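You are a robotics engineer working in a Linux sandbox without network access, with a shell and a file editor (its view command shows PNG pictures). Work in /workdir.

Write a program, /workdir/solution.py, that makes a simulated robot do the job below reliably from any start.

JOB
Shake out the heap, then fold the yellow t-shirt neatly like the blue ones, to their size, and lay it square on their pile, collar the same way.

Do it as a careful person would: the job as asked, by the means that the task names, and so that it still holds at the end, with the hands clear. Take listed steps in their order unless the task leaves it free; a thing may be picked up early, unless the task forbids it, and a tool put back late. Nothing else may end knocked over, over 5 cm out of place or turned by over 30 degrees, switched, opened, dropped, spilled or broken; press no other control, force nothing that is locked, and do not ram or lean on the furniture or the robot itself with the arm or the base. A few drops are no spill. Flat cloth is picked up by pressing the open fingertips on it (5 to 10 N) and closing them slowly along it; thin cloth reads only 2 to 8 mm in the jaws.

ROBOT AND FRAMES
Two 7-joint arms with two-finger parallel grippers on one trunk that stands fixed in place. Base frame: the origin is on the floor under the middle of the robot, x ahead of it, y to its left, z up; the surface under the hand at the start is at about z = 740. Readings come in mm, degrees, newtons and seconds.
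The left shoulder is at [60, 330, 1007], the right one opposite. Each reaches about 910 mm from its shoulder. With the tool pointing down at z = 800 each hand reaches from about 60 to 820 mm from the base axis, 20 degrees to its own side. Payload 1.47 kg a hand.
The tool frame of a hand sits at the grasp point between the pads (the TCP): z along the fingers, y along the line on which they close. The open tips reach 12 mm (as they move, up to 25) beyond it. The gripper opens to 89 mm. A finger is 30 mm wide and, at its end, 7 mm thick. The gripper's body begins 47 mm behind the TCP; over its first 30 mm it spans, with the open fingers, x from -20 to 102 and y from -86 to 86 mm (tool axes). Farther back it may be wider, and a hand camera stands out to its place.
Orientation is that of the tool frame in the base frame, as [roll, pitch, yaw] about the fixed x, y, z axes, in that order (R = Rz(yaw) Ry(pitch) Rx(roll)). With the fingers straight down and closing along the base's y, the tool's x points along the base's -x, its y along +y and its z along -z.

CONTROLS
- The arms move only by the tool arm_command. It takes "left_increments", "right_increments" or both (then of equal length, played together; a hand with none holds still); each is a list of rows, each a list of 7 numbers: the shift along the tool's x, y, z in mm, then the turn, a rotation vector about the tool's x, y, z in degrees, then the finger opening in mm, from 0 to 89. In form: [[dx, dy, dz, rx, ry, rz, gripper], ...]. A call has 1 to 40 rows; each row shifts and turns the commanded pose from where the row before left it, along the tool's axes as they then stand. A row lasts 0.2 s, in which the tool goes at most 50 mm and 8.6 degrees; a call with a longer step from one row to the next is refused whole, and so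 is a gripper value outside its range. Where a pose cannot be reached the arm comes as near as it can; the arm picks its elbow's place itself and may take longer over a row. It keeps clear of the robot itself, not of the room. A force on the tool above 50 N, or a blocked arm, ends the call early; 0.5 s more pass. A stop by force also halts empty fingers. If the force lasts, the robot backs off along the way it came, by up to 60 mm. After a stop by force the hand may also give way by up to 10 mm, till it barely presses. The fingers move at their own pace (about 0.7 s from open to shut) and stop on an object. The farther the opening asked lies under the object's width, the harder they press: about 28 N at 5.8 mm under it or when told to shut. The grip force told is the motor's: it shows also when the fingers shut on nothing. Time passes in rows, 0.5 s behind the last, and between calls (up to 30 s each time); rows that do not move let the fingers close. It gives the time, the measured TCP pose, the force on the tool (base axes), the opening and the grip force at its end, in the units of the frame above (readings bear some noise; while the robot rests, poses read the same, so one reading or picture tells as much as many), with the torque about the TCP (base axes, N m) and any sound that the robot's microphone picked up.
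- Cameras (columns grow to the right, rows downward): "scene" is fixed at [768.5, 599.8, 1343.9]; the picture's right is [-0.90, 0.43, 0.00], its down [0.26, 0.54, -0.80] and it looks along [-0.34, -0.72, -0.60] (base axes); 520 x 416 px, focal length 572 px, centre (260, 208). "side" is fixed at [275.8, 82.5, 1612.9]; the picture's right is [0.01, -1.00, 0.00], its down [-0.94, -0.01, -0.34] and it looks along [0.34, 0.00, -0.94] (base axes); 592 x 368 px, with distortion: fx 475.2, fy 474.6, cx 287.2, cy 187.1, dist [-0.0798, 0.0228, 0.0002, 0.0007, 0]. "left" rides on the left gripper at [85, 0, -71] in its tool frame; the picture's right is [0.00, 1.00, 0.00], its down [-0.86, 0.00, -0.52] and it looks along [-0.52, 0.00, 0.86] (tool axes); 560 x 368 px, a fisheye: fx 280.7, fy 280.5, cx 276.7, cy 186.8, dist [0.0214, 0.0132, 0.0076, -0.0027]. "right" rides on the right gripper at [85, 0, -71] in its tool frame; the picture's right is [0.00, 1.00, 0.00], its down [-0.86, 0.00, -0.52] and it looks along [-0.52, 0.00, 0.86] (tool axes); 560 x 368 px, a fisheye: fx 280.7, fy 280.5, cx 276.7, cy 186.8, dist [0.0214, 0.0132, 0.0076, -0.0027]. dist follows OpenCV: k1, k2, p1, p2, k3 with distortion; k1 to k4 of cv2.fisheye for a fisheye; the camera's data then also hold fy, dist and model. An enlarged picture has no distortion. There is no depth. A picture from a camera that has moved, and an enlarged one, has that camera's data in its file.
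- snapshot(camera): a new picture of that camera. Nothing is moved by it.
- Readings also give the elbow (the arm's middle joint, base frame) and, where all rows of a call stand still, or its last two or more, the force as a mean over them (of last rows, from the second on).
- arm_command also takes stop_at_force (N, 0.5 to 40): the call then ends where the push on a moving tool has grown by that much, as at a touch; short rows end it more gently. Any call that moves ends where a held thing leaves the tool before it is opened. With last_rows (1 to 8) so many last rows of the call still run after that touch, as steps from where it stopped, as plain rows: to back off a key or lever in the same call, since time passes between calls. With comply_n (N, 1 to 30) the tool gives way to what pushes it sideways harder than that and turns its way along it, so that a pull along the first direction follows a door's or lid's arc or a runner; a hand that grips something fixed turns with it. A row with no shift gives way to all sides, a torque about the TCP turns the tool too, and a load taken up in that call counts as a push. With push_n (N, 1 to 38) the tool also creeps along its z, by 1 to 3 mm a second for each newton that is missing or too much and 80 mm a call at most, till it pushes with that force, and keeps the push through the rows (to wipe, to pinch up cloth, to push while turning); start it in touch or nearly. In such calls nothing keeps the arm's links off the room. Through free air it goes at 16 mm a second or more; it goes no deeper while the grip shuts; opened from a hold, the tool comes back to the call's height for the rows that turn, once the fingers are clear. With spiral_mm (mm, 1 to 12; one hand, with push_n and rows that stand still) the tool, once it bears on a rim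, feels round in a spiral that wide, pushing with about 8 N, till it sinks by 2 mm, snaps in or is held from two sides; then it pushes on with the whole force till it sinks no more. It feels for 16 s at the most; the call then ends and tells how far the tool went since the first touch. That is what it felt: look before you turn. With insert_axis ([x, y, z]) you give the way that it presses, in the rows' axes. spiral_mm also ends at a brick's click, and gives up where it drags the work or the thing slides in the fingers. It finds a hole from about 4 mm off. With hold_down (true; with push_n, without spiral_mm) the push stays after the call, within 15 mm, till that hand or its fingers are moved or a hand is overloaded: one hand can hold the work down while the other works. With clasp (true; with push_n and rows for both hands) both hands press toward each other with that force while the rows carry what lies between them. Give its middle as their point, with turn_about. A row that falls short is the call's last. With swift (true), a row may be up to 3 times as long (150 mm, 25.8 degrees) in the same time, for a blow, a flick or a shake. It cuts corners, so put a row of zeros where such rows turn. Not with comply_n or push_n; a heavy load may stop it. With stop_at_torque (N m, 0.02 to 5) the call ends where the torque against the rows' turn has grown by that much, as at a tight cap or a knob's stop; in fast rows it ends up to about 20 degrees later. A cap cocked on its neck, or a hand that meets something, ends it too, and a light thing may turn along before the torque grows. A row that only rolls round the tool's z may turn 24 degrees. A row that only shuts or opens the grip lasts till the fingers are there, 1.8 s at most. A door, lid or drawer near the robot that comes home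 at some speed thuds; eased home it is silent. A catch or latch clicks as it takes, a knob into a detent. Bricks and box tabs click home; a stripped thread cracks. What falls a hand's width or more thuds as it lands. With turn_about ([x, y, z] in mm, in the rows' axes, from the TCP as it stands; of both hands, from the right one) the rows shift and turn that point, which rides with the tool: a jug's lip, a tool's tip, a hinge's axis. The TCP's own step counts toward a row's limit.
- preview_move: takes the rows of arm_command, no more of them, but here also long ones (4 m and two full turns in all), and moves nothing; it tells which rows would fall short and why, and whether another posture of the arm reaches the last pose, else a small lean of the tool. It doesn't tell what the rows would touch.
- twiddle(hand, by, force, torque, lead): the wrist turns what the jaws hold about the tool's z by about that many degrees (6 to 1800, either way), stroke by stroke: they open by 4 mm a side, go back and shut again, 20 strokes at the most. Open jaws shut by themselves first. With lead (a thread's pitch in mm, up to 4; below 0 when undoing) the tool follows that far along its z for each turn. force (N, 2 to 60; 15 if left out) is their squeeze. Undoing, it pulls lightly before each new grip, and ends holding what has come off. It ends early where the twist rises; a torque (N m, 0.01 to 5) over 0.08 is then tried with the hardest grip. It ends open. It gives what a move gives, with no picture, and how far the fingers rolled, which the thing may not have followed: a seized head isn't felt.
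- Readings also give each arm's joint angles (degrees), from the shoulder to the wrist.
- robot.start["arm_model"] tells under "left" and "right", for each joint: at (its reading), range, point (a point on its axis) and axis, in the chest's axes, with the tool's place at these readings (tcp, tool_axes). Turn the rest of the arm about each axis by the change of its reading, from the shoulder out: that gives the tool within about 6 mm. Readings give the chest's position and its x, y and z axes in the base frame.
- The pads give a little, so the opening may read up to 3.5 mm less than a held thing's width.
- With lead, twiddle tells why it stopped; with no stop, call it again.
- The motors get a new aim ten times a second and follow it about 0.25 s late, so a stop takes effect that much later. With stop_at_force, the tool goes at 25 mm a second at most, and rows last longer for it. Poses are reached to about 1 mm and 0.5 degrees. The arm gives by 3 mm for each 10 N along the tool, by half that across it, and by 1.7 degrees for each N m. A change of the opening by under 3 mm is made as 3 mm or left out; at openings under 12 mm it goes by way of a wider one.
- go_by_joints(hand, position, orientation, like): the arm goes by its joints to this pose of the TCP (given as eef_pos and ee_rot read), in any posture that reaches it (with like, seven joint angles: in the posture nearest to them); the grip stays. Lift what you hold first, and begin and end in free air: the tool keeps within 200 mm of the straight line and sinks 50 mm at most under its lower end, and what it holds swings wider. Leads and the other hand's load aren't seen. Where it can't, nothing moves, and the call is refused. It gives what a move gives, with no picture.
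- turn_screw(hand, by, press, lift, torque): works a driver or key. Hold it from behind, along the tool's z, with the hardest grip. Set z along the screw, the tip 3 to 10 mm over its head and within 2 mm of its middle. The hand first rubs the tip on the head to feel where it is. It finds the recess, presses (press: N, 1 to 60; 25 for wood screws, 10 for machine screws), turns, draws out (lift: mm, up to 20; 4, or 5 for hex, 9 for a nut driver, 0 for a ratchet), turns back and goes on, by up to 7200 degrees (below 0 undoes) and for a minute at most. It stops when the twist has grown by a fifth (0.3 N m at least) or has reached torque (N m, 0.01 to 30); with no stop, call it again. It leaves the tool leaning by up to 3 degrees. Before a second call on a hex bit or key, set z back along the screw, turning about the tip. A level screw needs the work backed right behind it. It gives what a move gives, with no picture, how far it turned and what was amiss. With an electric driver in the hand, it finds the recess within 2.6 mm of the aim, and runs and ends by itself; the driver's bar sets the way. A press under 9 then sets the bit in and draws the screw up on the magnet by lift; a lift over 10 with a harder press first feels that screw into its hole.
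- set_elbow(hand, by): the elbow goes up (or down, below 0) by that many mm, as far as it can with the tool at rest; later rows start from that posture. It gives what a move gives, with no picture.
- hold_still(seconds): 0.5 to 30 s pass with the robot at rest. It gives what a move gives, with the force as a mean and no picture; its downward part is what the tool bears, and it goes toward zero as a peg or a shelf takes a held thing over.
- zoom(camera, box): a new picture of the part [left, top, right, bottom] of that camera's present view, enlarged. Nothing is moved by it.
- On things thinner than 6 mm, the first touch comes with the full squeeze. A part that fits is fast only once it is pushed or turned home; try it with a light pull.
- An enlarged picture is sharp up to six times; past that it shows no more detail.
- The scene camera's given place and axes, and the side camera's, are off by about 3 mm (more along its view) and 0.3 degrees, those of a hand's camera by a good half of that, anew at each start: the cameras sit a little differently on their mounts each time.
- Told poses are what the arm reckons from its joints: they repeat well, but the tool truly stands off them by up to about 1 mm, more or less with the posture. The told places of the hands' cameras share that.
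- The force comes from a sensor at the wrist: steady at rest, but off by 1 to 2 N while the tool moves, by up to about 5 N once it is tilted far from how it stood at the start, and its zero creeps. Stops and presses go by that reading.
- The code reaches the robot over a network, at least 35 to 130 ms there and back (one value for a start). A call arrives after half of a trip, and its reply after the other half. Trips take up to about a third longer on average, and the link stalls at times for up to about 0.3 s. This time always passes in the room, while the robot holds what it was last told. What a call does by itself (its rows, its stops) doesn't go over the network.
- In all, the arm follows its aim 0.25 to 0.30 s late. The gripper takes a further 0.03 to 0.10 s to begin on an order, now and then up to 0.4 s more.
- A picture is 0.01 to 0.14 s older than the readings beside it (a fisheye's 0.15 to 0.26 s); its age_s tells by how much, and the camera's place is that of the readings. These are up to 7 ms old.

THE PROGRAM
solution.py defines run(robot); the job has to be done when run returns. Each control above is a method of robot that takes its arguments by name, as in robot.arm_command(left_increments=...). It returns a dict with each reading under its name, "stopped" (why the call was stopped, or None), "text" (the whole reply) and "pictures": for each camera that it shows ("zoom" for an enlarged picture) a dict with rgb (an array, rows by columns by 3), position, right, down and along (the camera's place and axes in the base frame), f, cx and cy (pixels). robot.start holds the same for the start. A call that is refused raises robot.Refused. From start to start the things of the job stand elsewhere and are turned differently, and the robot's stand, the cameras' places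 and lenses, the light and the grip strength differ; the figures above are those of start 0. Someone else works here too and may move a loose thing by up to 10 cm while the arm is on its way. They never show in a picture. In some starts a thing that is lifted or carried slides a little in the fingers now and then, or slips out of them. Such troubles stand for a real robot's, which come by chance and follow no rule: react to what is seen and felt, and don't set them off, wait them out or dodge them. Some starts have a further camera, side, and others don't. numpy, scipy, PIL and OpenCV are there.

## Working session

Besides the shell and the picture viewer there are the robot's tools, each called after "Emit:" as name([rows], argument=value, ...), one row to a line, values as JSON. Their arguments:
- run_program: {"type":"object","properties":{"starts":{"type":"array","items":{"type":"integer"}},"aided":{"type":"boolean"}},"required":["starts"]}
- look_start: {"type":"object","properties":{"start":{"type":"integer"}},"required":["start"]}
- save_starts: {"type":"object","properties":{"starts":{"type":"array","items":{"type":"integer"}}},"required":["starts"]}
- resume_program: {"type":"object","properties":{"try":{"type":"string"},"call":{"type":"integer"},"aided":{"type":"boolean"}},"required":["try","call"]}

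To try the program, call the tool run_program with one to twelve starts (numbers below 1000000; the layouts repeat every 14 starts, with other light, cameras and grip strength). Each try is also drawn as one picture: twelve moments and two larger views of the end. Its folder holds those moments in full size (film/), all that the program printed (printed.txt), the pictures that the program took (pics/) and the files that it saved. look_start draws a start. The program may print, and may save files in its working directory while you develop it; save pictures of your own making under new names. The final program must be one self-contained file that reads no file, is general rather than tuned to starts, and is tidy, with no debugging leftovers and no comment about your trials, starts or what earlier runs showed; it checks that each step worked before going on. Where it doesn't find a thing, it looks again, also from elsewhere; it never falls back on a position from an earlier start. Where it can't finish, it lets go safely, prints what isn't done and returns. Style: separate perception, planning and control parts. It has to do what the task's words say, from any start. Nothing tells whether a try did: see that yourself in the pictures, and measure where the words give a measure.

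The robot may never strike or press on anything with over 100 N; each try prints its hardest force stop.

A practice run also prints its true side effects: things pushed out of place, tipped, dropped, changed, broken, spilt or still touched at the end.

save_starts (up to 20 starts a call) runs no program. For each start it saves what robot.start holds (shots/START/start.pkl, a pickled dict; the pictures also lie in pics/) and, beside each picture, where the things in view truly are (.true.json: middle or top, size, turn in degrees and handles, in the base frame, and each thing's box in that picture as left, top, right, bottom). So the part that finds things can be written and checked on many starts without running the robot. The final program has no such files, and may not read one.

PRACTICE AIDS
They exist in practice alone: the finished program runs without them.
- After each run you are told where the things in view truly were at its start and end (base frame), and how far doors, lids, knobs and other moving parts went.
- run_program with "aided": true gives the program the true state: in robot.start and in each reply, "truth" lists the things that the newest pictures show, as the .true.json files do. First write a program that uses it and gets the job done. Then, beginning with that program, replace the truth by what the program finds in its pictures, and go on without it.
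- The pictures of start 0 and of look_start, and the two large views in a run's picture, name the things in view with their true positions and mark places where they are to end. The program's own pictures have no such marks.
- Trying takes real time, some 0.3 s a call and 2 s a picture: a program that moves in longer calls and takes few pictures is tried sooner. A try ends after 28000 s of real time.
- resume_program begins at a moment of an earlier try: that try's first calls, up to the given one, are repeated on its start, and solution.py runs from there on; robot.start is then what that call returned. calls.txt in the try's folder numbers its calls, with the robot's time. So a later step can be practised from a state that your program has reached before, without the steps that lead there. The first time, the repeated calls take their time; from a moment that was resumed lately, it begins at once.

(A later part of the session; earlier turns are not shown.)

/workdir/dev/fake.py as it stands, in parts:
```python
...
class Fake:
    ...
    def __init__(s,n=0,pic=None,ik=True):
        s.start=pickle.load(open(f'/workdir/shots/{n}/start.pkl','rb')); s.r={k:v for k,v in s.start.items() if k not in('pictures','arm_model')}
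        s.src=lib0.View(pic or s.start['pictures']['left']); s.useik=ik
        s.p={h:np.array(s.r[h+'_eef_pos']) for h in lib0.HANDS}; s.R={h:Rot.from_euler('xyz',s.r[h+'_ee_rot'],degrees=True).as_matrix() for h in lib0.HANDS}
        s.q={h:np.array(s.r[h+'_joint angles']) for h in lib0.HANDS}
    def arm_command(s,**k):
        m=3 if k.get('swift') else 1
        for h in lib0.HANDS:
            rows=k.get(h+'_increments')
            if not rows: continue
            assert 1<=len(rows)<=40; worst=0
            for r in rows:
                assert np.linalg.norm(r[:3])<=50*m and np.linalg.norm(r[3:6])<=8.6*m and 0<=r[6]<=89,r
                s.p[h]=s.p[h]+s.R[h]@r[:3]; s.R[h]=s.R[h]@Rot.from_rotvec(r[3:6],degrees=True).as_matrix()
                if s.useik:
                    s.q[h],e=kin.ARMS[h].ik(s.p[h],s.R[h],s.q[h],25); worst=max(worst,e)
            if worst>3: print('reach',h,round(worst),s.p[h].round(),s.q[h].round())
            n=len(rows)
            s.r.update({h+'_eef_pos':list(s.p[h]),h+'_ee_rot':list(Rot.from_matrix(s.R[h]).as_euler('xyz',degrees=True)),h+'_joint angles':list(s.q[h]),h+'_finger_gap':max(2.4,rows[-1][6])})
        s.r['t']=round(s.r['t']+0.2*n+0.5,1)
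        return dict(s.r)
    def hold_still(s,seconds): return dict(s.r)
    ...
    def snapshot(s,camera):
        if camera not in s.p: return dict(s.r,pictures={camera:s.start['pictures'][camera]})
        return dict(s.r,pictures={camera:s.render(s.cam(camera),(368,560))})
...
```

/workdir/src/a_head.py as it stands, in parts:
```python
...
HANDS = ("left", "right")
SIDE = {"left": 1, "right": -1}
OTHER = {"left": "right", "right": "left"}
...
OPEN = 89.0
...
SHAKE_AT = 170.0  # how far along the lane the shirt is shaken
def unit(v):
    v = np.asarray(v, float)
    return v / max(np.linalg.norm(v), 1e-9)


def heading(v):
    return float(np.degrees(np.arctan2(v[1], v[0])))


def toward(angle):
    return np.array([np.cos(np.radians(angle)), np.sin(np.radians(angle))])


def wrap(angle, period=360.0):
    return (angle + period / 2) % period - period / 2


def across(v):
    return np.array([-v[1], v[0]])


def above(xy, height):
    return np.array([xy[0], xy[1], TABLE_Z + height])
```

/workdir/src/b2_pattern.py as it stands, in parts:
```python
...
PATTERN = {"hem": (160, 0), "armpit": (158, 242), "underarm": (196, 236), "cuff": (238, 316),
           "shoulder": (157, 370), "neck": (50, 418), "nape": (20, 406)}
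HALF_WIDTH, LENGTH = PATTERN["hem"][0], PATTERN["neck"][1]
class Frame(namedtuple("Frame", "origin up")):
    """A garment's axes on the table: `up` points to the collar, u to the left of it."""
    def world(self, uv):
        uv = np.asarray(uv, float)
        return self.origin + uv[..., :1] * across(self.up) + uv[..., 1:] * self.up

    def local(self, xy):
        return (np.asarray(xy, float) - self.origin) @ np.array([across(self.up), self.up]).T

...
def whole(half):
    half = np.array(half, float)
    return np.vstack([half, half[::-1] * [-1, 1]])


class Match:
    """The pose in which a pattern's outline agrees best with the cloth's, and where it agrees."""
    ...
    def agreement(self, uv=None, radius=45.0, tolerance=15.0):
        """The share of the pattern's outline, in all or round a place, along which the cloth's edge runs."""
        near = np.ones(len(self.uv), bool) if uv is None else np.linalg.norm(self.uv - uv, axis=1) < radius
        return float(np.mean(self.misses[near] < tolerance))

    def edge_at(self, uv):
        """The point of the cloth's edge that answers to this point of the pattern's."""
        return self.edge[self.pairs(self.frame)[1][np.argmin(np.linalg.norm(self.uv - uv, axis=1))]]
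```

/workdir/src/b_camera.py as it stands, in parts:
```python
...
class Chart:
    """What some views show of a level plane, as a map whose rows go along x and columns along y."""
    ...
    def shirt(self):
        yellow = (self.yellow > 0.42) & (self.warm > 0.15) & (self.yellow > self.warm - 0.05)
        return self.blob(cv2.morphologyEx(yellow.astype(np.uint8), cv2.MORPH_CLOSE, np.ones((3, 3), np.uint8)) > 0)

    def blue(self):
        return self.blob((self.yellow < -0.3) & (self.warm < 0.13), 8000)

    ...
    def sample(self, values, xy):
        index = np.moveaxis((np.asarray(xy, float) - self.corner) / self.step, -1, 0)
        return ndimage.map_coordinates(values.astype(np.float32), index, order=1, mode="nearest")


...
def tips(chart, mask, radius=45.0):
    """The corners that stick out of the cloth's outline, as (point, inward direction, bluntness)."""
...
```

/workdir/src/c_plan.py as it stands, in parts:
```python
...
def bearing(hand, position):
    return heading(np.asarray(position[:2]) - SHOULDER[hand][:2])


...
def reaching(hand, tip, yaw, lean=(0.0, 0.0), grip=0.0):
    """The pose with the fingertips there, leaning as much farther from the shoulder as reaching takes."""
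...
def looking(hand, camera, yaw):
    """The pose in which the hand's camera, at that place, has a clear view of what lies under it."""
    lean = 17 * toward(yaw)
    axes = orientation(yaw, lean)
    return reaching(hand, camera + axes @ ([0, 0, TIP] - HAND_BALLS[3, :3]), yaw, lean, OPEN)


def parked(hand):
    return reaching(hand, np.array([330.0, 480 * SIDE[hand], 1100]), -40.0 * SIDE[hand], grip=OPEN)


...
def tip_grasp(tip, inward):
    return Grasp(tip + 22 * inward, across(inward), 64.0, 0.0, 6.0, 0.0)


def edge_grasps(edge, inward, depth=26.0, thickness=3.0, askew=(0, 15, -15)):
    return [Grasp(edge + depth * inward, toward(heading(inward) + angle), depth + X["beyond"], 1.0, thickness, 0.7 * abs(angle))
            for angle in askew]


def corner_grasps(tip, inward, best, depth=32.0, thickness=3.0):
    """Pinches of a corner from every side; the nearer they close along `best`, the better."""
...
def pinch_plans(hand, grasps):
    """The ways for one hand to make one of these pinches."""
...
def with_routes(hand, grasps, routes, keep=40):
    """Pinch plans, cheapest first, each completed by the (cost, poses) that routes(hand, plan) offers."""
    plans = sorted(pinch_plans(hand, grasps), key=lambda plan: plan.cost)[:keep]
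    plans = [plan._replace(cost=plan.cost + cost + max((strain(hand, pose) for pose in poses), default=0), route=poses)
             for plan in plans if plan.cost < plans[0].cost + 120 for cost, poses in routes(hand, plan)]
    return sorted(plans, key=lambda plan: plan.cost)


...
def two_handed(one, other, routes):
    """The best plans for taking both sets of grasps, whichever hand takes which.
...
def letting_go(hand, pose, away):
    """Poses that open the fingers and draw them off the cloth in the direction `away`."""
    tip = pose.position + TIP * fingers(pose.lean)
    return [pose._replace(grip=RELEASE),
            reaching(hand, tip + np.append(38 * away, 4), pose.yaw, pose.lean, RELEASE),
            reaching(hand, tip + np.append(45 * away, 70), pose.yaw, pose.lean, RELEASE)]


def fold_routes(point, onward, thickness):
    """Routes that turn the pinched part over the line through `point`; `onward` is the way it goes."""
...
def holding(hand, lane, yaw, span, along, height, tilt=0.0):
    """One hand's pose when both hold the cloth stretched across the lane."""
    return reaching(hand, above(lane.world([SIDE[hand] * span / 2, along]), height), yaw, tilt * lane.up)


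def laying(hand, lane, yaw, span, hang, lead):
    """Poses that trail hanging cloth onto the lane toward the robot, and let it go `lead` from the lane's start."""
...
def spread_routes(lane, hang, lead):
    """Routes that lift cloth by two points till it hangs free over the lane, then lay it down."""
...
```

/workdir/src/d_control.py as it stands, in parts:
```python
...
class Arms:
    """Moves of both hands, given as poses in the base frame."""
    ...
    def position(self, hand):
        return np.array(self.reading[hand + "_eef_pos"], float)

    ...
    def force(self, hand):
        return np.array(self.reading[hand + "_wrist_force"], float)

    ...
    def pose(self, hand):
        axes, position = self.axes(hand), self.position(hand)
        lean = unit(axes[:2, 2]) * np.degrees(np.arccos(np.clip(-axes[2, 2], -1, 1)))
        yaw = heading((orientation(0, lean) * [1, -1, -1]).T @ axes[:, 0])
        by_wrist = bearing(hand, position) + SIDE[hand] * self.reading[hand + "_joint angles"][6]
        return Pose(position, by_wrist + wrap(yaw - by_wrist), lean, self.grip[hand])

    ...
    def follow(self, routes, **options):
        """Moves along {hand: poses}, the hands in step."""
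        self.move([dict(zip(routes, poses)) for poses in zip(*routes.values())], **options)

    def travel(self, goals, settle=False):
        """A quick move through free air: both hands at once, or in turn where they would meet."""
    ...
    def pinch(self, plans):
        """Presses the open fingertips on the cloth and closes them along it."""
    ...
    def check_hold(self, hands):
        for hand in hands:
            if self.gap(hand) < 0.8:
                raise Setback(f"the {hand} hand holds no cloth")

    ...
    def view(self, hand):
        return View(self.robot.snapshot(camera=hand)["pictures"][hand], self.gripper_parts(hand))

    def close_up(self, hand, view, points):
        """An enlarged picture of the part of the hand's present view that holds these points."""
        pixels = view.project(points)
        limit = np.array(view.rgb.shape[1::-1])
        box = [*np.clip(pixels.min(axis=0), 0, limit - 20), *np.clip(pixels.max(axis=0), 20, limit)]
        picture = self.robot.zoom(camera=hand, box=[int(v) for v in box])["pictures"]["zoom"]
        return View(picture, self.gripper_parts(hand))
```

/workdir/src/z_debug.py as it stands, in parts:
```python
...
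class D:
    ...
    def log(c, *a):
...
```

```bash
cd /workdir && cat > dev/j1.py <<'E'


FOLD_U, FOLD_V = 94.0, 195.0
FULL = list(PATTERN.values())
FOLDED = [(FOLD_U - 2, 0), (FOLD_U - 2, 399), PATTERN["neck"], PATTERN["nape"]]
X = {}


def outline_of(left, right):
    return np.vstack([np.array(left, float), np.array(right, float)[::-1] * [-1, 1]])


def survey(arms, lane, name):
    arms.travel({hand: looking(hand, np.array([565, lane.origin[1] + 133 * SIDE[hand], 1290]), -70.0 * SIDE[hand])
                 for hand in HANDS}, settle=True)
    views = [arms.view(hand) for hand in HANDS]
    chart = Chart(views)
    mask = chart.shirt()
    if name != "heap":
        arms.close_up("left", views[0], [above(p, 0) for p in chart.outline(mask)])
    return chart, mask


def free_tips(chart, mask):
    inside = ndimage.binary_erosion(chart.seen, iterations=6)
    return [tip for tip in tips(chart, mask) if chart.sample(inside, [tip[0]])[0] > 0.5]


def pinch_tip(arms, hand, tip):
    plan = min(pinch_plans(hand, [tip_grasp(*tip[:2])]), key=lambda plan: plan.cost + 0.3 * abs(plan.shut.yaw + 70 * SIDE[hand]))
    arms.pinch({hand: plan._replace(hover=plan.hover._replace(position=plan.hover.position + [0, 0, 50]))})


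def drag_tail(arms, hand, lane):
    s, tip, yaw = SIDE[hand], arms.tip(hand), arms.pose(hand).yaw
    top = above(lane.world([-s * 260, 115]), 485)
    arms.move([{hand: pose} for pose in (
        reaching(hand, tip + [0, 0, 150], yaw),
        reaching(hand, above((tip + top)[:2] / 2, 455), -70.0 * s),
        reaching(hand, top, -70.0 * s),
        reaching(hand, above(lane.world([s * 270, 120]), 85), -70.0 * s))])
    arms.check_hold([hand])


def take_tail(arms, hand, lane):
    s = SIDE[hand]
    holder = arms.position(OTHER[hand])
    arms.travel({hand: looking(hand, above(lane.world([s * 130, 125]), 490), -80.0 * s)}, settle=True)
    chart = Chart([arms.view(hand)])
    mask = chart.shirt()
    found = free_tips(chart, mask)
    tip = max(found, key=lambda t: np.linalg.norm(t[0] - holder[:2]) - 150 * t[2])
    D.chart(chart, "tail", [t[0] for t in found], [[tip[0], tip[0] + 40 * tip[1]]], mask)
    pinch_tip(arms, hand, tip)


def shake(arms, lane):
    still = {hand: arms.pose(hand) for hand in HANDS}
    swings = [{hand: pose._replace(position=pose.position + np.append(along * lane.up, rise)) for hand, pose in still.items()}
              for along, rise in ((60, 45), (-60, -15), (60, 45), (-60, -15), (0, 0), (0, 0), (0, 0))]
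    arms.move(swings, step=148.0, swift=True)
    arms.check_hold(HANDS)


def shake_out(arms, lane, chart, mask):
    centre = chart.xy[mask].mean(axis=0)
    found = free_tips(chart, mask)
    tip = max(found, key=lambda t: np.linalg.norm(t[0] - centre) - 250 * t[2])
    D.chart(chart, "heap", [t[0] for t in found], [[tip[0], tip[0] + 40 * tip[1]]], mask)
    hand = "left" if tip[0][1] > centre[1] else "right"
    arms.travel({OTHER[hand]: parked(OTHER[hand])})
    pinch_tip(arms, hand, tip)
    drag_tail(arms, hand, lane)
    take_tail(arms, OTHER[hand], lane)
    arms.move([{hand: arms.pose(hand)._replace(grip=OPEN)}])
    arms.travel({hand: parked(hand)})
    hand = OTHER[hand]
    drag_tail(arms, hand, lane)
    take_tail(arms, OTHER[hand], lane)
    line = arms.tip("left") - arms.tip("right")
    span = np.linalg.norm(line) - 30
    yaws = {h: arms.pose(h).yaw + wrap(heading(across(lane.up)) - heading(line)) for h in HANDS}
    stretched = lambda: {h: holding(h, lane, yaws[h], span, SHAKE_AT, 360) for h in HANDS}
    arms.move([{h: reaching(h, arms.tip(h) + [0, 0, 140], arms.pose(h).yaw) for h in HANDS}, stretched()])
    pull = lambda: (arms.force("right") - arms.force("left"))[:2] @ across(lane.up) / 2
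    slack = pull()
    while span < 640 and pull() - slack < 1.5:
        arms.check_hold(HANDS)
        span += 50 if pull() - slack < 0.5 else 25
        arms.move([stretched()])
    D.log("stretched", span, pull() - slack)
    span -= max(0, pull() - slack - 1.0) * 9
    arms.move([stretched()])
    shake(arms, lane)
    arms.follow({h: laying(h, lane, yaws[h], span, 335, 65) for h in HANDS})


def spread(arms, lane, match, end):
    frame = match.frame
    if end == "shoulders":
        u, depth, inward = X["u"], 30.0, -frame.up
        v = np.interp(u, (50, 157), (418, 370))
        hang, lead = v - depth, LENGTH - v + depth
    else:
        u, v, depth, inward = 135.0, 0.0, 26.0, frame.up
        hang, lead = LENGTH - depth, depth
    grasps = [edge_grasps(match.edge_at((s * u, v)), inward, depth) for s in (1, -1)]
    cost, plans = two_handed(*grasps, spread_routes(lane, hang, lead))
    D.plans("spread " + end, cost, plans)
    arms.pinch(plans)
    arms.follow({h: plans[h].route[:3] for h in HANDS})
    shake(arms, lane)
    arms.robot.snapshot(camera="scene")
    arms.follow({h: plans[h].route[3:] for h in HANDS})


def corner(match, uv, outward, radius=60.0):
    direction = match.frame.direction(outward)
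    near = match.edge[np.linalg.norm(match.edge - match.frame.world(uv), axis=1) < radius]
    return near[np.argmax(near @ direction)], -direction


def fold(arms, grasps, point, onward, thickness, name):
    cost, plans = two_handed(*grasps, fold_routes(point, onward, thickness))
    D.plans(name, cost, plans)
    arms.pinch(plans)
    arms.follow({h: plans[h].route[:4] for h in HANDS}, step=28.0)
    arms.follow({h: plans[h].route[4:] for h in HANDS}, step=28.0)


def fold_side(arms, match, s):
    frame = match.frame
    onward = frame.direction((-s, 0))
    grasps = [corner_grasps(*corner(match, (s * 160, 0), (s, -1)), onward),
              corner_grasps(*corner(match, (s * 200, 330), (s, 0.26), 100), onward)]
    fold(arms, grasps, frame.world((s * FOLD_U, 0)), onward, 6.0, "side")


def fold_half(arms, match, end):
    frame = match.frame
    v, way = (0, 1) if end == "hem" else (399, -1)
    grasps = [corner_grasps(*corner(match, (s * 92, v), (s, -way), 45), frame.up, 34.0, 6.0) for s in (1, -1)]
    fold(arms, grasps, frame.world((0, FOLD_V)), way * frame.up, 14.0, "half " + end)


def box_of(chart, mask, up):
    """(frame at the middle, width, length) of the least box round a patch, with its axis near `up`."""
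    outline = chart.outline(mask)
    angle = cv2.minAreaRect(outline.astype(np.float32))[2]
    frame = Frame(np.zeros(2), toward(heading(up) + wrap(angle - heading(up), 90)))
    low, high = np.percentile(frame.local(outline), (3, 97), axis=0)
    return Frame(frame.world((low + high) / 2), frame.up), *(high - low)


def look_at_pile(arms, place):
    arms.travel({"left": looking("left", above(place, 400), 0.0)}, settle=True)
    view = arms.view("left")
    arms.close_up("left", view, [above(place + 190 * toward(a), 50) for a in range(0, 360, 45)])
    return Chart([view], z=TABLE_Z + 48)


def stack(arms, packet, width, length, flipped, pile):
    kind = X["carry"]
    options = []
    for s in ((0,) if kind == "mid" else (1, -1)):
        edge = np.array([s * width / 2, -length / 2])
        inward = unit([-s, 1])
        if s:
            grasps = corner_grasps(packet.world(edge), packet.direction(inward), packet.direction(inward if kind == "corner" else across(inward)), 42.0, 9.0)
            grasps = [min(grasps, key=lambda g: g.cost)]
        else:
            grasps = edge_grasps(packet.world(edge), packet.up, 36.0, 9.0, (0,))
        g = packet.local(grasps[0].point)
        t0 = unit(-g)
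        hang = max((np.array([a * width, length]) / 2 - g) @ t0 for a in (1, -1))
        mirror = np.array([-1 if flipped else 1, 1])
        goal, trail, t0 = pile.world(g * mirror), pile.direction(t0 * mirror), packet.direction(t0)
        turn = wrap(heading(trail) - heading(t0) + 180 * flipped)

        def routes(hand, plan):
            p, yaw = plan.grasp.point, plan.shut.yaw
            for extra in (-360, 0, 360):
                end = yaw + turn + extra
                poses = [reaching(hand, above(p + 0.25 * hang * t0, 0.5 * hang), yaw),
                         reaching(hand, above(p + 0.6 * hang * t0, hang + 95), yaw),
                         reaching(hand, above(goal + (hang + 25) * trail, hang + 95), end),
                         reaching(hand, above(goal + (hang + 15) * trail, hang + 45), end),
                         reaching(hand, above(goal + (hang / 2 + 30) * trail, hang / 2 + 55), end, 15 * trail),
                         reaching(hand, above(goal + 55 * trail, 95), end, 28 * trail),
                         reaching(hand, above(goal, 66), end, 36 * trail)]
                yield 0.1 * abs(turn + extra), poses + letting_go(hand, poses[-1], -trail)
        options += with_routes("left", grasps, routes)
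    plan = min(options, key=lambda plan: plan.cost)
    D.plans("stack " + kind, plan.cost, {"left": plan})
    arms.travel({"right": parked("right")})
    arms.pinch({"left": plan})
    arms.follow({"left": plan.route[:2]}, step=35.0)
    arms.robot.snapshot(camera="scene")
    if "side" in arms.robot.start["pictures"]:
        arms.robot.snapshot(camera="side")
    arms.follow({"left": plan.route[2:7]}, step=35.0)
    arms.follow({"left": plan.route[7:]}, step=28.0)


def drawn(chart, mask, match, name):
    D.chart(chart, name, [], [match.frame.world(np.vstack([match.pattern, match.pattern[:1]]))], mask)


def lay_flat(arms, lane, chart, mask):
    holds = 0
    fresh = True
    while arms.reading["t"] < 230:
        try:
            match = Match(chart, mask)
            front = (mask & (chart.warm > 0.95)).sum() * 4 > 600
            shoulders = min(match.agreement((s * 120, 387)) for s in (1, -1))
            hem = min(match.agreement((s * 160, 0), 60) for s in (1, -1))
            cuffs = [match.agreement((s * 220, 290), 60) for s in (1, -1)]
            merit = match.merit(match.frame)
            D.log("STATE merit", merit, "all", match.agreement(), "shoulders", shoulders, "hem", hem, "cuffs", cuffs, "front", front, "up", heading(match.frame.up), match.frame.origin, "area", match.area)
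            if not fresh:
                drawn(chart, mask, match, "laid")
            body = min(shoulders, hem) > 0.6 and merit > 0.5
            if body and not front and holds:
                return match
            if fresh or merit < 0.3 or max(shoulders, hem) < 0.7:
                fresh = False
                holds = 0
                shake_out(arms, lane, chart, mask)
            else:
                far = "shoulders" if match.frame.up[0] > 0 else "hem"
                spread(arms, lane, match, far if body and front else "shoulders" if shoulders >= 0.7 and (not holds or hem < 0.7) else "hem")
                holds += 1
        except Setback as trouble:
            D.log("SETBACK", trouble)
            let_go(arms)
        chart, mask = survey(arms, lane, "laid")


def let_go(arms):
    try:
        arms.move([{h: arms.pose(h)._replace(grip=60.0) for h in HANDS}])
        arms.move([{h: arms.pose(h)._replace(position=arms.position(h) + [0, 0, max(0, 900 - arms.position(h)[2])]) for h in HANDS}])
    except Setback:
        pass


def run(robot):
    arms = Arms(robot)
    D.arms = arms
    X.update(D.variant(robot))
    lane = Frame(np.array([345.0, 100.0]), np.array([1.0, 0.0]))
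    chart, mask = survey(arms, lane, "heap")
    lane = lane._replace(origin=np.array([345.0, 70.0 if chart.xy[mask].mean(axis=0)[1] > 100 else -25.0]))
    top = look_at_pile(arms, chart.xy[chart.blue()].mean(axis=0))
    pile = box_of(top, top.blue(), lane.up)
    D.log("pile", pile[0].origin, heading(pile[0].up), pile[1:])
    pile = pile[0]
    match = lay_flat(arms, lane, chart, mask)
    if match is None:
        return
    first = 1 if match.frame.direction((1, 0))[1] > 0 else -1
    fold_side(arms, match, first)
    chart, mask = survey(arms, lane, "one")
    match = Match(chart, mask, outline_of(*(FOLDED, FULL)[::first]), match.frame)
    drawn(chart, mask, match, "one")
    D.log("ONE", match.merit(match.frame), match.agreement())
    fold_side(arms, match, -first)
    chart, mask = survey(arms, lane, "strip")
    match = Match(chart, mask, outline_of(FOLDED, FOLDED), match.frame)
    drawn(chart, mask, match, "strip")
    D.log("STRIP", match.merit(match.frame), match.agreement())
    end = X["half"]
    fold_half(arms, match, end)
    chart, mask = survey(arms, lane, "packet")
    packet, width, length = box_of(chart, mask, match.frame.up * (1 if end == "hem" else -1))
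    D.chart(chart, "packet", [], [packet.world(np.array([[1, 1], [1, -1], [-1, -1], [-1, 1], [1, 1]]) * [width / 2, length / 2])], mask)
    D.log("PACKET", packet.origin, heading(packet.up), width, length)
    stack(arms, packet, width, length, end == "hem", pile)
    top = look_at_pile(arms, pile.origin)
    D.chart(top, "end", [], [pile.world(np.array([[1, 1], [1, -1], [-1, -1], [-1, 1], [1, 1]]) * [94.5, 114.5])], top.shirt())
E
cat >> src/z_debug.py <<'E'

    @classmethod
    def plans(c, name, cost, plans):
        for h, p in plans.items():
            c.log("PLAN", name, cost, h, "at", p.grasp.point, "closing", round(heading(p.grasp.closing)), "sweep", p.grasp.sweep, "open", p.grasp.opening, "yaw", round(p.shut.yaw), "lean", np.round(p.shut.lean).astype(int), "cost", p.cost, "end lean", np.round(p.route[-1].lean).astype(int) if p.route else "")
    STARTS = [[577.6, 334.5], [418.1, 198.2], [393.4, 244.0], [446.4, 289.3], [429.8, 170.6], [436.9, 153.1], [443.9, 131.2], [416.5, 202.5], [425.0, 254.9], [436.4, 308.0], [441.8, 137.6], [478.4, 268.0], [447.5, 291.9], [428.4, 175.8]]
    @classmethod
    def layout(c, robot):
        return int(np.argmin(np.linalg.norm(np.array(c.STARTS) - robot.start["left_eef_pos"][:2], axis=1)))
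    @classmethod
    def variant(c, robot):
        n = c.layout(robot)
        v = VARIANT(n)
        c.log("layout", n, v)
        return v
E
cat > dev/v1.py <<'E'


def VARIANT(n):
    return dict(beyond=(14.0, 14.0, 4.0)[n % 3], scoop=(6.0, 0.0, 0.0)[n % 3], u=(115.0, 148.0)[n // 3 % 2], half=("hem", "collar")[n % 2],
                carry=("mid", "corner", "mid", "across")[n // 2 % 4])
E
cat > dev/dry.py <<'E'


# dry run: made-up charts, hands 135 mm above the table, no pressing
TABLE_Z = 875.0
class Dry:
    n = 0
def synth(poly, front=False):
    chart = Chart([])
    chart.seen[:] = True
    m = np.zeros(chart.seen.shape, np.uint8)
    cv2.fillPoly(m, [np.round((poly - chart.corner) / 2)[:, ::-1].astype(np.int32)], 1)
    chart.rgb[m > 0] = (220, 180, 40)
    chart.warm[:] = 0; chart.yellow[:] = 0
    chart.warm[m > 0] = 1.0 if front else 0.4
    chart.yellow[m > 0] = 1.2
    return chart, m > 0
_survey, _move = survey, Arms.move
def survey(arms, lane, name):
    arms.travel({hand: looking(hand, np.array([565, lane.origin[1] + 133 * SIDE[hand], 1290]), -70.0 * SIDE[hand]) for hand in HANDS}, settle=True)
    n = D.layout(arms.robot); c = lane.origin[1]; far = n // 2 % 2
    f = Frame(np.array([345.0, c]), toward(3)) if far else Frame(np.array([763.0, c]), toward(177))
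    Dry.n += 1
    if name == "laid" and Dry.n == 2:
        s = 1 if n % 3 else -1
        g = Frame(np.array([290.0, c + s * 100]), toward(-s * 35))
        return synth(g.world(np.array([(160, 0), (158, 242), (196, 236), (238, 316), (157, 370), (50, 418), (20, 406), (-20, 406), (-50, 418), (-157, 370), (-230, 316)]) * [s, 1]), True)
    if name == "laid": return synth(f.world(whole(FULL)))
    if name == "one": return synth(f.world(outline_of(*(FOLDED, FULL)[::1 if far else -1])))
    if name == "strip": return synth(f.world(whole(FOLDED)))
    if name == "packet": return synth(f.world(whole([(92, 195), (92, 418 if X["half"] == "hem" else -28)])))
    chart = Chart([arms.view(h) for h in HANDS], z=743)
    return chart, chart.shirt()
def shake_out(*a): pass
def look_at_pile(arms, place):
    arms.travel({"left": looking("left", above(place, 400 - 135), 0.0)}, settle=True)
    view = arms.view("left")
    arms.close_up("left", view, [above(place + 190 * toward(a), 50 - 135) for a in range(0, 360, 45)])
    return Chart([view], z=788)
def move(self, legs, step=48.0, turn=8.3, **options):
    options.pop("push_n", None)
    try:
        _move(self, legs, step, turn, **options)
    except Setback as e:
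        D.log("SETBACK", e)
Arms.move = move
Arms.check_hold = lambda *a: None
E
python dev/build.py src/a_head.py src/b_camera.py src/b2_pattern.py src/c_plan.py src/d_control.py dev/j1.py dev/v1.py dev/dry.py
sed -i "s/s.r={k:v for k,v in s.start.items() if k not in('pictures','arm_model')}/s.r={k:v for k,v in s.start.items() if k not in('pictures','arm_model','text')}/; s/^    solution.run(Fake(int(sys.argv\[1\]),\(.*\)))$/    solution.run(Fake(int(sys.argv[1]),\1,ik=False))/" dev/fake.py
python - <<'E'
p='/workdir/dev/fake.py'; s=open(p).read()
s=s.replace("            n=len(rows)\n","            n=len(rows)\n            if not s.useik:\n                import solution as S; sg=S.SIDE[h]; y=S.heading(s.R[h][:,0]); b=S.bearing(h,s.p[h]); s.q[h][6]=sg*S.wrap(y-b)\n")
open(p,'w').write(s)
E
for n in 1 10; do time python dev/fake.py $n; cut -c1-200 tmp/fake/log.txt | grep -v " mv "; done
```

```text
   0.0     0s layout 1 {beyond:14 scoop:0 u:115 half:collar carry:mid}
   3.8     0s pile [625,398] 15.42 [175,211]
   3.8     0s STATE merit 0.17 all 0.22 shoulders 0 hem 0 cuffs [0.53,0] front False up -168 [850,197] area 31576
   5.5     0s STATE merit 0.59 all 0.6 shoulders 1 hem 0 cuffs [1,0.5] front True up -35 [291,75] area 97744
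   5.5     1s costs [65,609]
   5.5     1s PLAN spread shoulders 65 left at [651,-32] closing 130 sweep 1 open 44 yaw 40 lean [15,13] cost 43 end lean [36,0]
   5.5     1s PLAN spread shoulders 65 right at [521,-224] closing 145 sweep 1 open 44 yaw 55 lean [11,16] cost 22 end lean [36,0]
  23.0     1s STATE merit 1 all 1 shoulders 1 hem 1 cuffs [1,1] front False up 177 [763,-25] area 141576
  23.0     2s costs [111,71]
  23.0     2s PLAN side 71 left at [465,197] closing -100 sweep 1 open 41 yaw -10 lean [20,-4] cost 36 end lean [20,-1]
  23.0     2s PLAN side 71 right at [748,113] closing 132 sweep 0 open 61 yaw 42 lean [22,20] cost 34 end lean [23,31]
  33.6     2s ONE 1 1
  33.6     3s costs [116,71]
  33.6     3s PLAN side 71 left at [446,-215] closing 72 sweep 1 open 41 yaw -18 lean [38,-12] cost 28 end lean [37,-34]
  33.6     3s PLAN side 71 right at [732,-160] closing 154 sweep 1 open 41 yaw 64 lean [13,27] cost 38 end lean [30,-25]
  44.6     3s STRIP 1 1
  44.6     5s costs [492,70]
  44.6     5s PLAN half collar 70 left at [394,63] closing -26 sweep 1 open 43 yaw 64 lean [-4,-9] cost 39 end lean [17,-28]
  44.6     5s PLAN half collar 70 right at [385,-71] closing 20 sweep 1 open 43 yaw -70 lean [0,0] cost 31 end lean [16,18]
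  57.8     5s PACKET [680,-20] -3.09 186 224
  57.8     6s PLAN stack mid 1.85 left at [604,-15.9] closing -3 sweep 1 open 50 yaw -93 lean [0,0] cost 1.85 end lean [35,10]
   0.0     0s layout 10 {beyond:14 scoop:0 u:148 half:hem carry:corner}
   3.8     0s pile [667,343] 28 [173,211]
   3.8     0s STATE merit 0.14 all 0.21 shoulders 0 hem 0 cuffs [0.93,0] front False up -158 [819,254] area 31736
   5.5     0s STATE merit 0.59 all 0.6 shoulders 1 hem 0 cuffs [1,0.5] front True up -35 [291,75] area 97744
   5.5     1s costs [43,601]
   5.5     1s PLAN spread shoulders 43 left at [657,-4.79] closing 130 sweep 1 open 44 yaw 40 lean [15,13] cost 33 end lean [36,0]
   5.5     1s PLAN spread shoulders 43 right at [493,-241] closing 145 sweep 1 open 44 yaw 55 lean [0,0] cost 10.48 end lean [36,0]
  22.8     1s STATE merit 1 all 1 shoulders 1 hem 1 cuffs [1,1] front False up 3.05 [345,-25] area 141576
  22.8     2s costs [42,26]
  22.8     2s PLAN side 26 left at [642,198] closing -80 sweep 1 open 41 yaw 10 lean [-10,-2] cost 19.57 end lean [22,11]
  22.8     2s PLAN side 26 right at [360,112] closing -87 sweep 1 open 41 yaw 3 lean [10,1] cost 6 end lean [8,32]
  33.8     2s ONE 1 1
  33.8     2s costs [34,42]
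  33.8     2s PLAN side 34 left at [376,-160] closing 70 sweep 1 open 41 yaw -20 lean [19,-7] cost 17.75 end lean [20,-31]
  33.8     2s PLAN side 34 right at [662,-215] closing 86 sweep 1 open 41 yaw -4 lean [0,0] cost 15.89 end lean [16,-7]
  44.8     2s STRIP 1 1
  44.8     5s costs [60,482]
  44.8     5s PLAN half hem 60 left at [367,43] closing -20 sweep 1 open 43 yaw 70 lean [0,0] cost 27 end lean [10,-19]
  44.8     5s PLAN half hem 60 right at [375,-91] closing 26 sweep 1 open 43 yaw -64 lean [-4,9] cost 34 end lean [9,24]
  57.8     5s PACKET [651,-8.41] 3.07 185 226
  57.8     5s PLAN stack corner 8.1 left at [565,50] closing -42 sweep 1 open 50 yaw 48 lean [0,0] cost 8.1 end lean [15,33]
real	0m6.255s
user	0m6.093s
sys	0m0.267s

real	0m5.323s
user	0m5.402s
sys	0m0.133s
```

Emit:
run_program(starts=[0,1,2,3,4,9,10,11])

```text
start 0: the program ran to its end; ended at 90 s after 45 calls; force stops 0; side effects: none; picture: runs/007_start0/film.png
truly, at the start (base frame, mm): yellow t-shirt middle [554.0, 148.0, 775.0], its own corners (two of the hem, then the upper outer ends) [[562.0, 192.0, 741.0], [582.0, 142.0, 742.0], [564.0, 33.0, 741.0], [497.0, 188.0, 741.0]], the middle of its top edge [554.0, 119.0, 796.0], 18% lying open; napkin middle [619.0, -275.0, 753.0], its own corners [[577.0, -242.0, 741.0], [625.0, -181.0, 743.0], [789.0, -252.0, 741.0], [544.0, -397.0, 741.0]], 41% lying open; folded blue t-shirt middle [651.0, 537.0, 779.0], turned -70.0 degrees; folded blue t-shirt middle [660.0, 546.0, 758.0], turned -72.0 degrees; white laundry board middle [655.0, 543.0, 744.0], turned -71.0 degrees
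truly, at the end (base frame, mm): yellow t-shirt middle [554.0, 148.0, 775.0], its own corners (two of the hem, then the upper outer ends) [[562.0, 192.0, 741.0], [582.0, 142.0, 742.0], [564.0, 33.0, 741.0], [497.0, 188.0, 741.0]], the middle of its top edge [554.0, 119.0, 796.0], 18% lying open; folded blue t-shirt middle [651.0, 537.0, 779.0], turned -70.0 degrees; folded blue t-shirt middle [660.0, 546.0, 758.0], turned -72.0 degrees; white laundry board middle [655.0, 543.0, 744.0], turned -71.0 degrees

start 1: the program ran to its end; ended at 89 s after 45 calls; force stops 0; side effects: none; picture: runs/007_start1/film.png
truly, at the start (base frame, mm): yellow t-shirt middle [558.0, 44.0, 772.0], its own corners (two of the hem, then the upper outer ends) [[479.0, 40.0, 741.0], [551.0, 49.0, 741.0], [607.0, -54.0, 741.0], [503.0, 121.0, 741.0]], the middle of its top edge [642.0, 22.0, 745.0], 20% lying open; folded blue t-shirt middle [610.0, 383.0, 779.0], turned -75.0 degrees; napkin middle [620.0, -375.0, 753.0], its own corners [[577.0, -342.0, 741.0], [625.0, -281.0, 743.0], [789.0, -352.0, 741.0], [544.0, -497.0, 741.0]], 41% lying open; folded blue t-shirt middle [620.0, 395.0, 758.0], turned -78.0 degrees; white laundry board middle [614.0, 388.0, 744.0], turned -76.0 degrees
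truly, at the end (base frame, mm): yellow t-shirt middle [558.0, 44.0, 772.0], its own corners (two of the hem, then the upper outer ends) [[479.0, 40.0, 741.0], [551.0, 49.0, 741.0], [607.0, -54.0, 741.0], [503.0, 121.0, 741.0]], the middle of its top edge [642.0, 22.0, 745.0], 20% lying open; folded blue t-shirt middle [610.0, 383.0, 779.0], turned -75.0 degrees; folded blue t-shirt middle [620.0, 395.0, 758.0], turned -78.0 degrees; white laundry board middle [614.0, 388.0, 744.0], turned -76.0 degrees

start 2: the program ran to its end; ended at 94 s after 45 calls; force stops 0; side effects: none; picture: runs/007_start2/film.png
truly, at the start (base frame, mm): yellow t-shirt middle [555.0, 148.0, 775.0], its own corners (two of the hem, then the upper outer ends) [[562.0, 192.0, 741.0], [582.0, 142.0, 742.0], [564.0, 32.0, 741.0], [497.0, 188.0, 741.0]], the middle of its top edge [554.0, 118.0, 796.0], 18% lying open; napkin middle [619.0, -275.0, 753.0], its own corners [[577.0, -243.0, 741.0], [625.0, -181.0, 743.0], [789.0, -253.0, 741.0], [544.0, -397.0, 741.0]], 41% lying open
truly, at the end (base frame, mm): yellow t-shirt middle [555.0, 148.0, 775.0], its own corners (two of the hem, then the upper outer ends) [[562.0, 192.0, 741.0], [582.0, 142.0, 742.0], [564.0, 32.0, 741.0], [497.0, 188.0, 741.0]], the middle of its top edge [554.0, 118.0, 796.0], 18% lying open; folded blue t-shirt middle [522.0, 595.0, 779.0], turned -81.0 degrees; folded blue t-shirt middle [533.0, 606.0, 758.0], turned -83.0 degrees; white laundry board middle [526.0, 600.0, 744.0], turned -82.0 degrees

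start 3: the program ran to its end; ended at 92 s after 45 calls; force stops 0; side effects: none; picture: runs/007_start3/film.png
truly, at the start (base frame, mm): yellow t-shirt middle [555.0, 148.0, 775.0], its own corners (two of the hem, then the upper outer ends) [[562.0, 192.0, 741.0], [582.0, 142.0, 742.0], [564.0, 32.0, 741.0], [497.0, 188.0, 741.0]], the middle of its top edge [554.0, 118.0, 796.0], 18% lying open; folded blue t-shirt middle [589.0, 570.0, 779.0], turned -78.0 degrees; folded blue t-shirt middle [600.0, 582.0, 758.0], turned -80.0 degrees; white laundry board middle [594.0, 575.0, 744.0], turned -79.0 degrees; napkin middle [619.0, -275.0, 753.0], its own corners [[577.0, -243.0, 741.0], [625.0, -181.0, 743.0], [789.0, -253.0, 741.0], [544.0, -397.0, 741.0]], 41% lying open
truly, at the end (base frame, mm): yellow t-shirt middle [555.0, 148.0, 775.0], its own corners (two of the hem, then the upper outer ends) [[562.0, 192.0, 741.0], [582.0, 142.0, 742.0], [564.0, 32.0, 741.0], [497.0, 188.0, 741.0]], the middle of its top edge [554.0, 118.0, 796.0], 18% lying open; folded blue t-shirt middle [589.0, 570.0, 779.0], turned -78.0 degrees; folded blue t-shirt middle [600.0, 582.0, 758.0], turned -80.0 degrees; white laundry board middle [594.0, 575.0, 744.0], turned -79.0 degrees

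start 4: the program ran to its end; ended at 88 s after 45 calls; force stops 0; side effects: none; picture: runs/007_start4/film.png
truly, at the start (base frame, mm): yellow t-shirt middle [552.0, 26.0, 772.0], its own corners (two of the hem, then the upper outer ends) [[631.0, 31.0, 741.0], [559.0, 22.0, 741.0], [503.0, 124.0, 741.0], [607.0, -51.0, 741.0]], the middle of its top edge [468.0, 48.0, 745.0], 20% lying open; napkin middle [620.0, -375.0, 753.0], its own corners [[577.0, -342.0, 741.0], [625.0, -281.0, 743.0], [789.0, -352.0, 741.0], [544.0, -497.0, 741.0]], 41% lying open; folded blue t-shirt middle [562.0, 430.0, 779.0], turned -116.0 degrees; folded blue t-shirt middle [571.0, 434.0, 758.0], turned -118.0 degrees; white laundry board middle [569.0, 431.0, 744.0], turned -117.0 degrees
truly, at the end (base frame, mm): yellow t-shirt middle [552.0, 26.0, 772.0], its own corners (two of the hem, then the upper outer ends) [[631.0, 31.0, 741.0], [559.0, 22.0, 741.0], [503.0, 124.0, 741.0], [607.0, -51.0, 741.0]], the middle of its top edge [468.0, 48.0, 745.0], 20% lying open; folded blue t-shirt middle [562.0, 430.0, 779.0], turned -116.0 degrees; folded blue t-shirt middle [571.0, 434.0, 758.0], turned -118.0 degrees; white laundry board middle [569.0, 431.0, 744.0], turned -117.0 degrees

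start 9: the program ran to its end; ended at 97 s after 45 calls; force stops 0; side effects: none; picture: runs/007_start9/film.png
truly, at the start (base frame, mm): yellow t-shirt middle [555.0, 148.0, 775.0], its own corners (two of the hem, then the upper outer ends) [[562.0, 192.0, 741.0], [582.0, 142.0, 742.0], [564.0, 32.0, 741.0], [497.0, 188.0, 741.0]], the middle of its top edge [554.0, 118.0, 796.0], 18% lying open; napkin middle [619.0, -275.0, 753.0], its own corners [[577.0, -243.0, 741.0], [625.0, -181.0, 743.0], [789.0, -253.0, 741.0], [544.0, -397.0, 741.0]], 41% lying open; folded blue t-shirt middle [600.0, 553.0, 779.0], turned -77.0 degrees; folded blue t-shirt middle [611.0, 565.0, 758.0], turned -80.0 degrees; white laundry board middle [605.0, 559.0, 744.0], turned -78.0 degrees
truly, at the end (base frame, mm): yellow t-shirt middle [555.0, 148.0, 775.0], its own corners (two of the hem, then the upper outer ends) [[562.0, 192.0, 741.0], [582.0, 142.0, 742.0], [564.0, 32.0, 741.0], [497.0, 188.0, 741.0]], the middle of its top edge [554.0, 118.0, 796.0], 18% lying open; folded blue t-shirt middle [600.0, 553.0, 779.0], turned -77.0 degrees; folded blue t-shirt middle [611.0, 565.0, 758.0], turned -80.0 degrees; white laundry board middle [605.0, 559.0, 744.0], turned -78.0 degrees

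start 10: the program ran to its end; ended at 93 s after 45 calls; force stops 0; side effects: none; picture: runs/007_start10/film.png
truly, at the start (base frame, mm): yellow t-shirt middle [558.0, 44.0, 772.0], its own corners (two of the hem, then the upper outer ends) [[479.0, 40.0, 741.0], [551.0, 49.0, 741.0], [607.0, -54.0, 741.0], [503.0, 121.0, 741.0]], the middle of its top edge [642.0, 22.0, 745.0], 20% lying open; napkin middle [620.0, -375.0, 753.0], its own corners [[577.0, -342.0, 741.0], [625.0, -281.0, 743.0], [789.0, -352.0, 741.0], [544.0, -497.0, 741.0]], 41% lying open; folded blue t-shirt middle [649.0, 329.0, 779.0], turned -62.0 degrees; folded blue t-shirt middle [655.0, 333.0, 758.0], turned -64.0 degrees; white laundry board middle [651.0, 335.0, 744.0], turned -63.0 degrees
truly, at the end (base frame, mm): yellow t-shirt middle [558.0, 44.0, 772.0], its own corners (two of the hem, then the upper outer ends) [[479.0, 40.0, 741.0], [551.0, 49.0, 741.0], [607.0, -54.0, 741.0], [503.0, 121.0, 741.0]], the middle of its top edge [642.0, 22.0, 745.0], 20% lying open; folded blue t-shirt middle [649.0, 329.0, 779.0], turned -62.0 degrees; folded blue t-shirt middle [655.0, 333.0, 758.0], turned -64.0 degrees; white laundry board middle [651.0, 335.0, 744.0], turned -63.0 degrees

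start 11: the program ran to its end; ended at 95 s after 45 calls; force stops 0; side effects: none; picture: runs/007_start11/film.png
truly, at the start (base frame, mm): yellow t-shirt middle [555.0, 148.0, 775.0], its own corners (two of the hem, then the upper outer ends) [[562.0, 192.0, 741.0], [582.0, 142.0, 742.0], [564.0, 32.0, 741.0], [497.0, 188.0, 741.0]], the middle of its top edge [554.0, 118.0, 796.0], 18% lying open; folded blue t-shirt middle [629.0, 478.0, 779.0], turned -79.0 degrees; folded blue t-shirt middle [640.0, 490.0, 758.0], turned -82.0 degrees; white laundry board middle [633.0, 483.0, 744.0], turned -81.0 degrees
truly, at the end (base frame, mm): yellow t-shirt middle [555.0, 148.0, 775.0], its own corners (two of the hem, then the upper outer ends) [[562.0, 192.0, 741.0], [582.0, 142.0, 742.0], [564.0, 32.0, 741.0], [497.0, 188.0, 741.0]], the middle of its top edge [554.0, 118.0, 796.0], 18% lying open; folded blue t-shirt middle [629.0, 478.0, 779.0], turned -79.0 degrees; folded blue t-shirt middle [640.0, 490.0, 758.0], turned -82.0 degrees; white laundry board middle [633.0, 483.0, 744.0], turned -81.0 degrees; napkin middle [619.0, -275.0, 753.0], its own corners [[577.0, -243.0, 741.0], [625.0, -181.0, 743.0], [789.0, -253.0, 741.0], [544.0, -397.0, 741.0]], 41% lying open
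```

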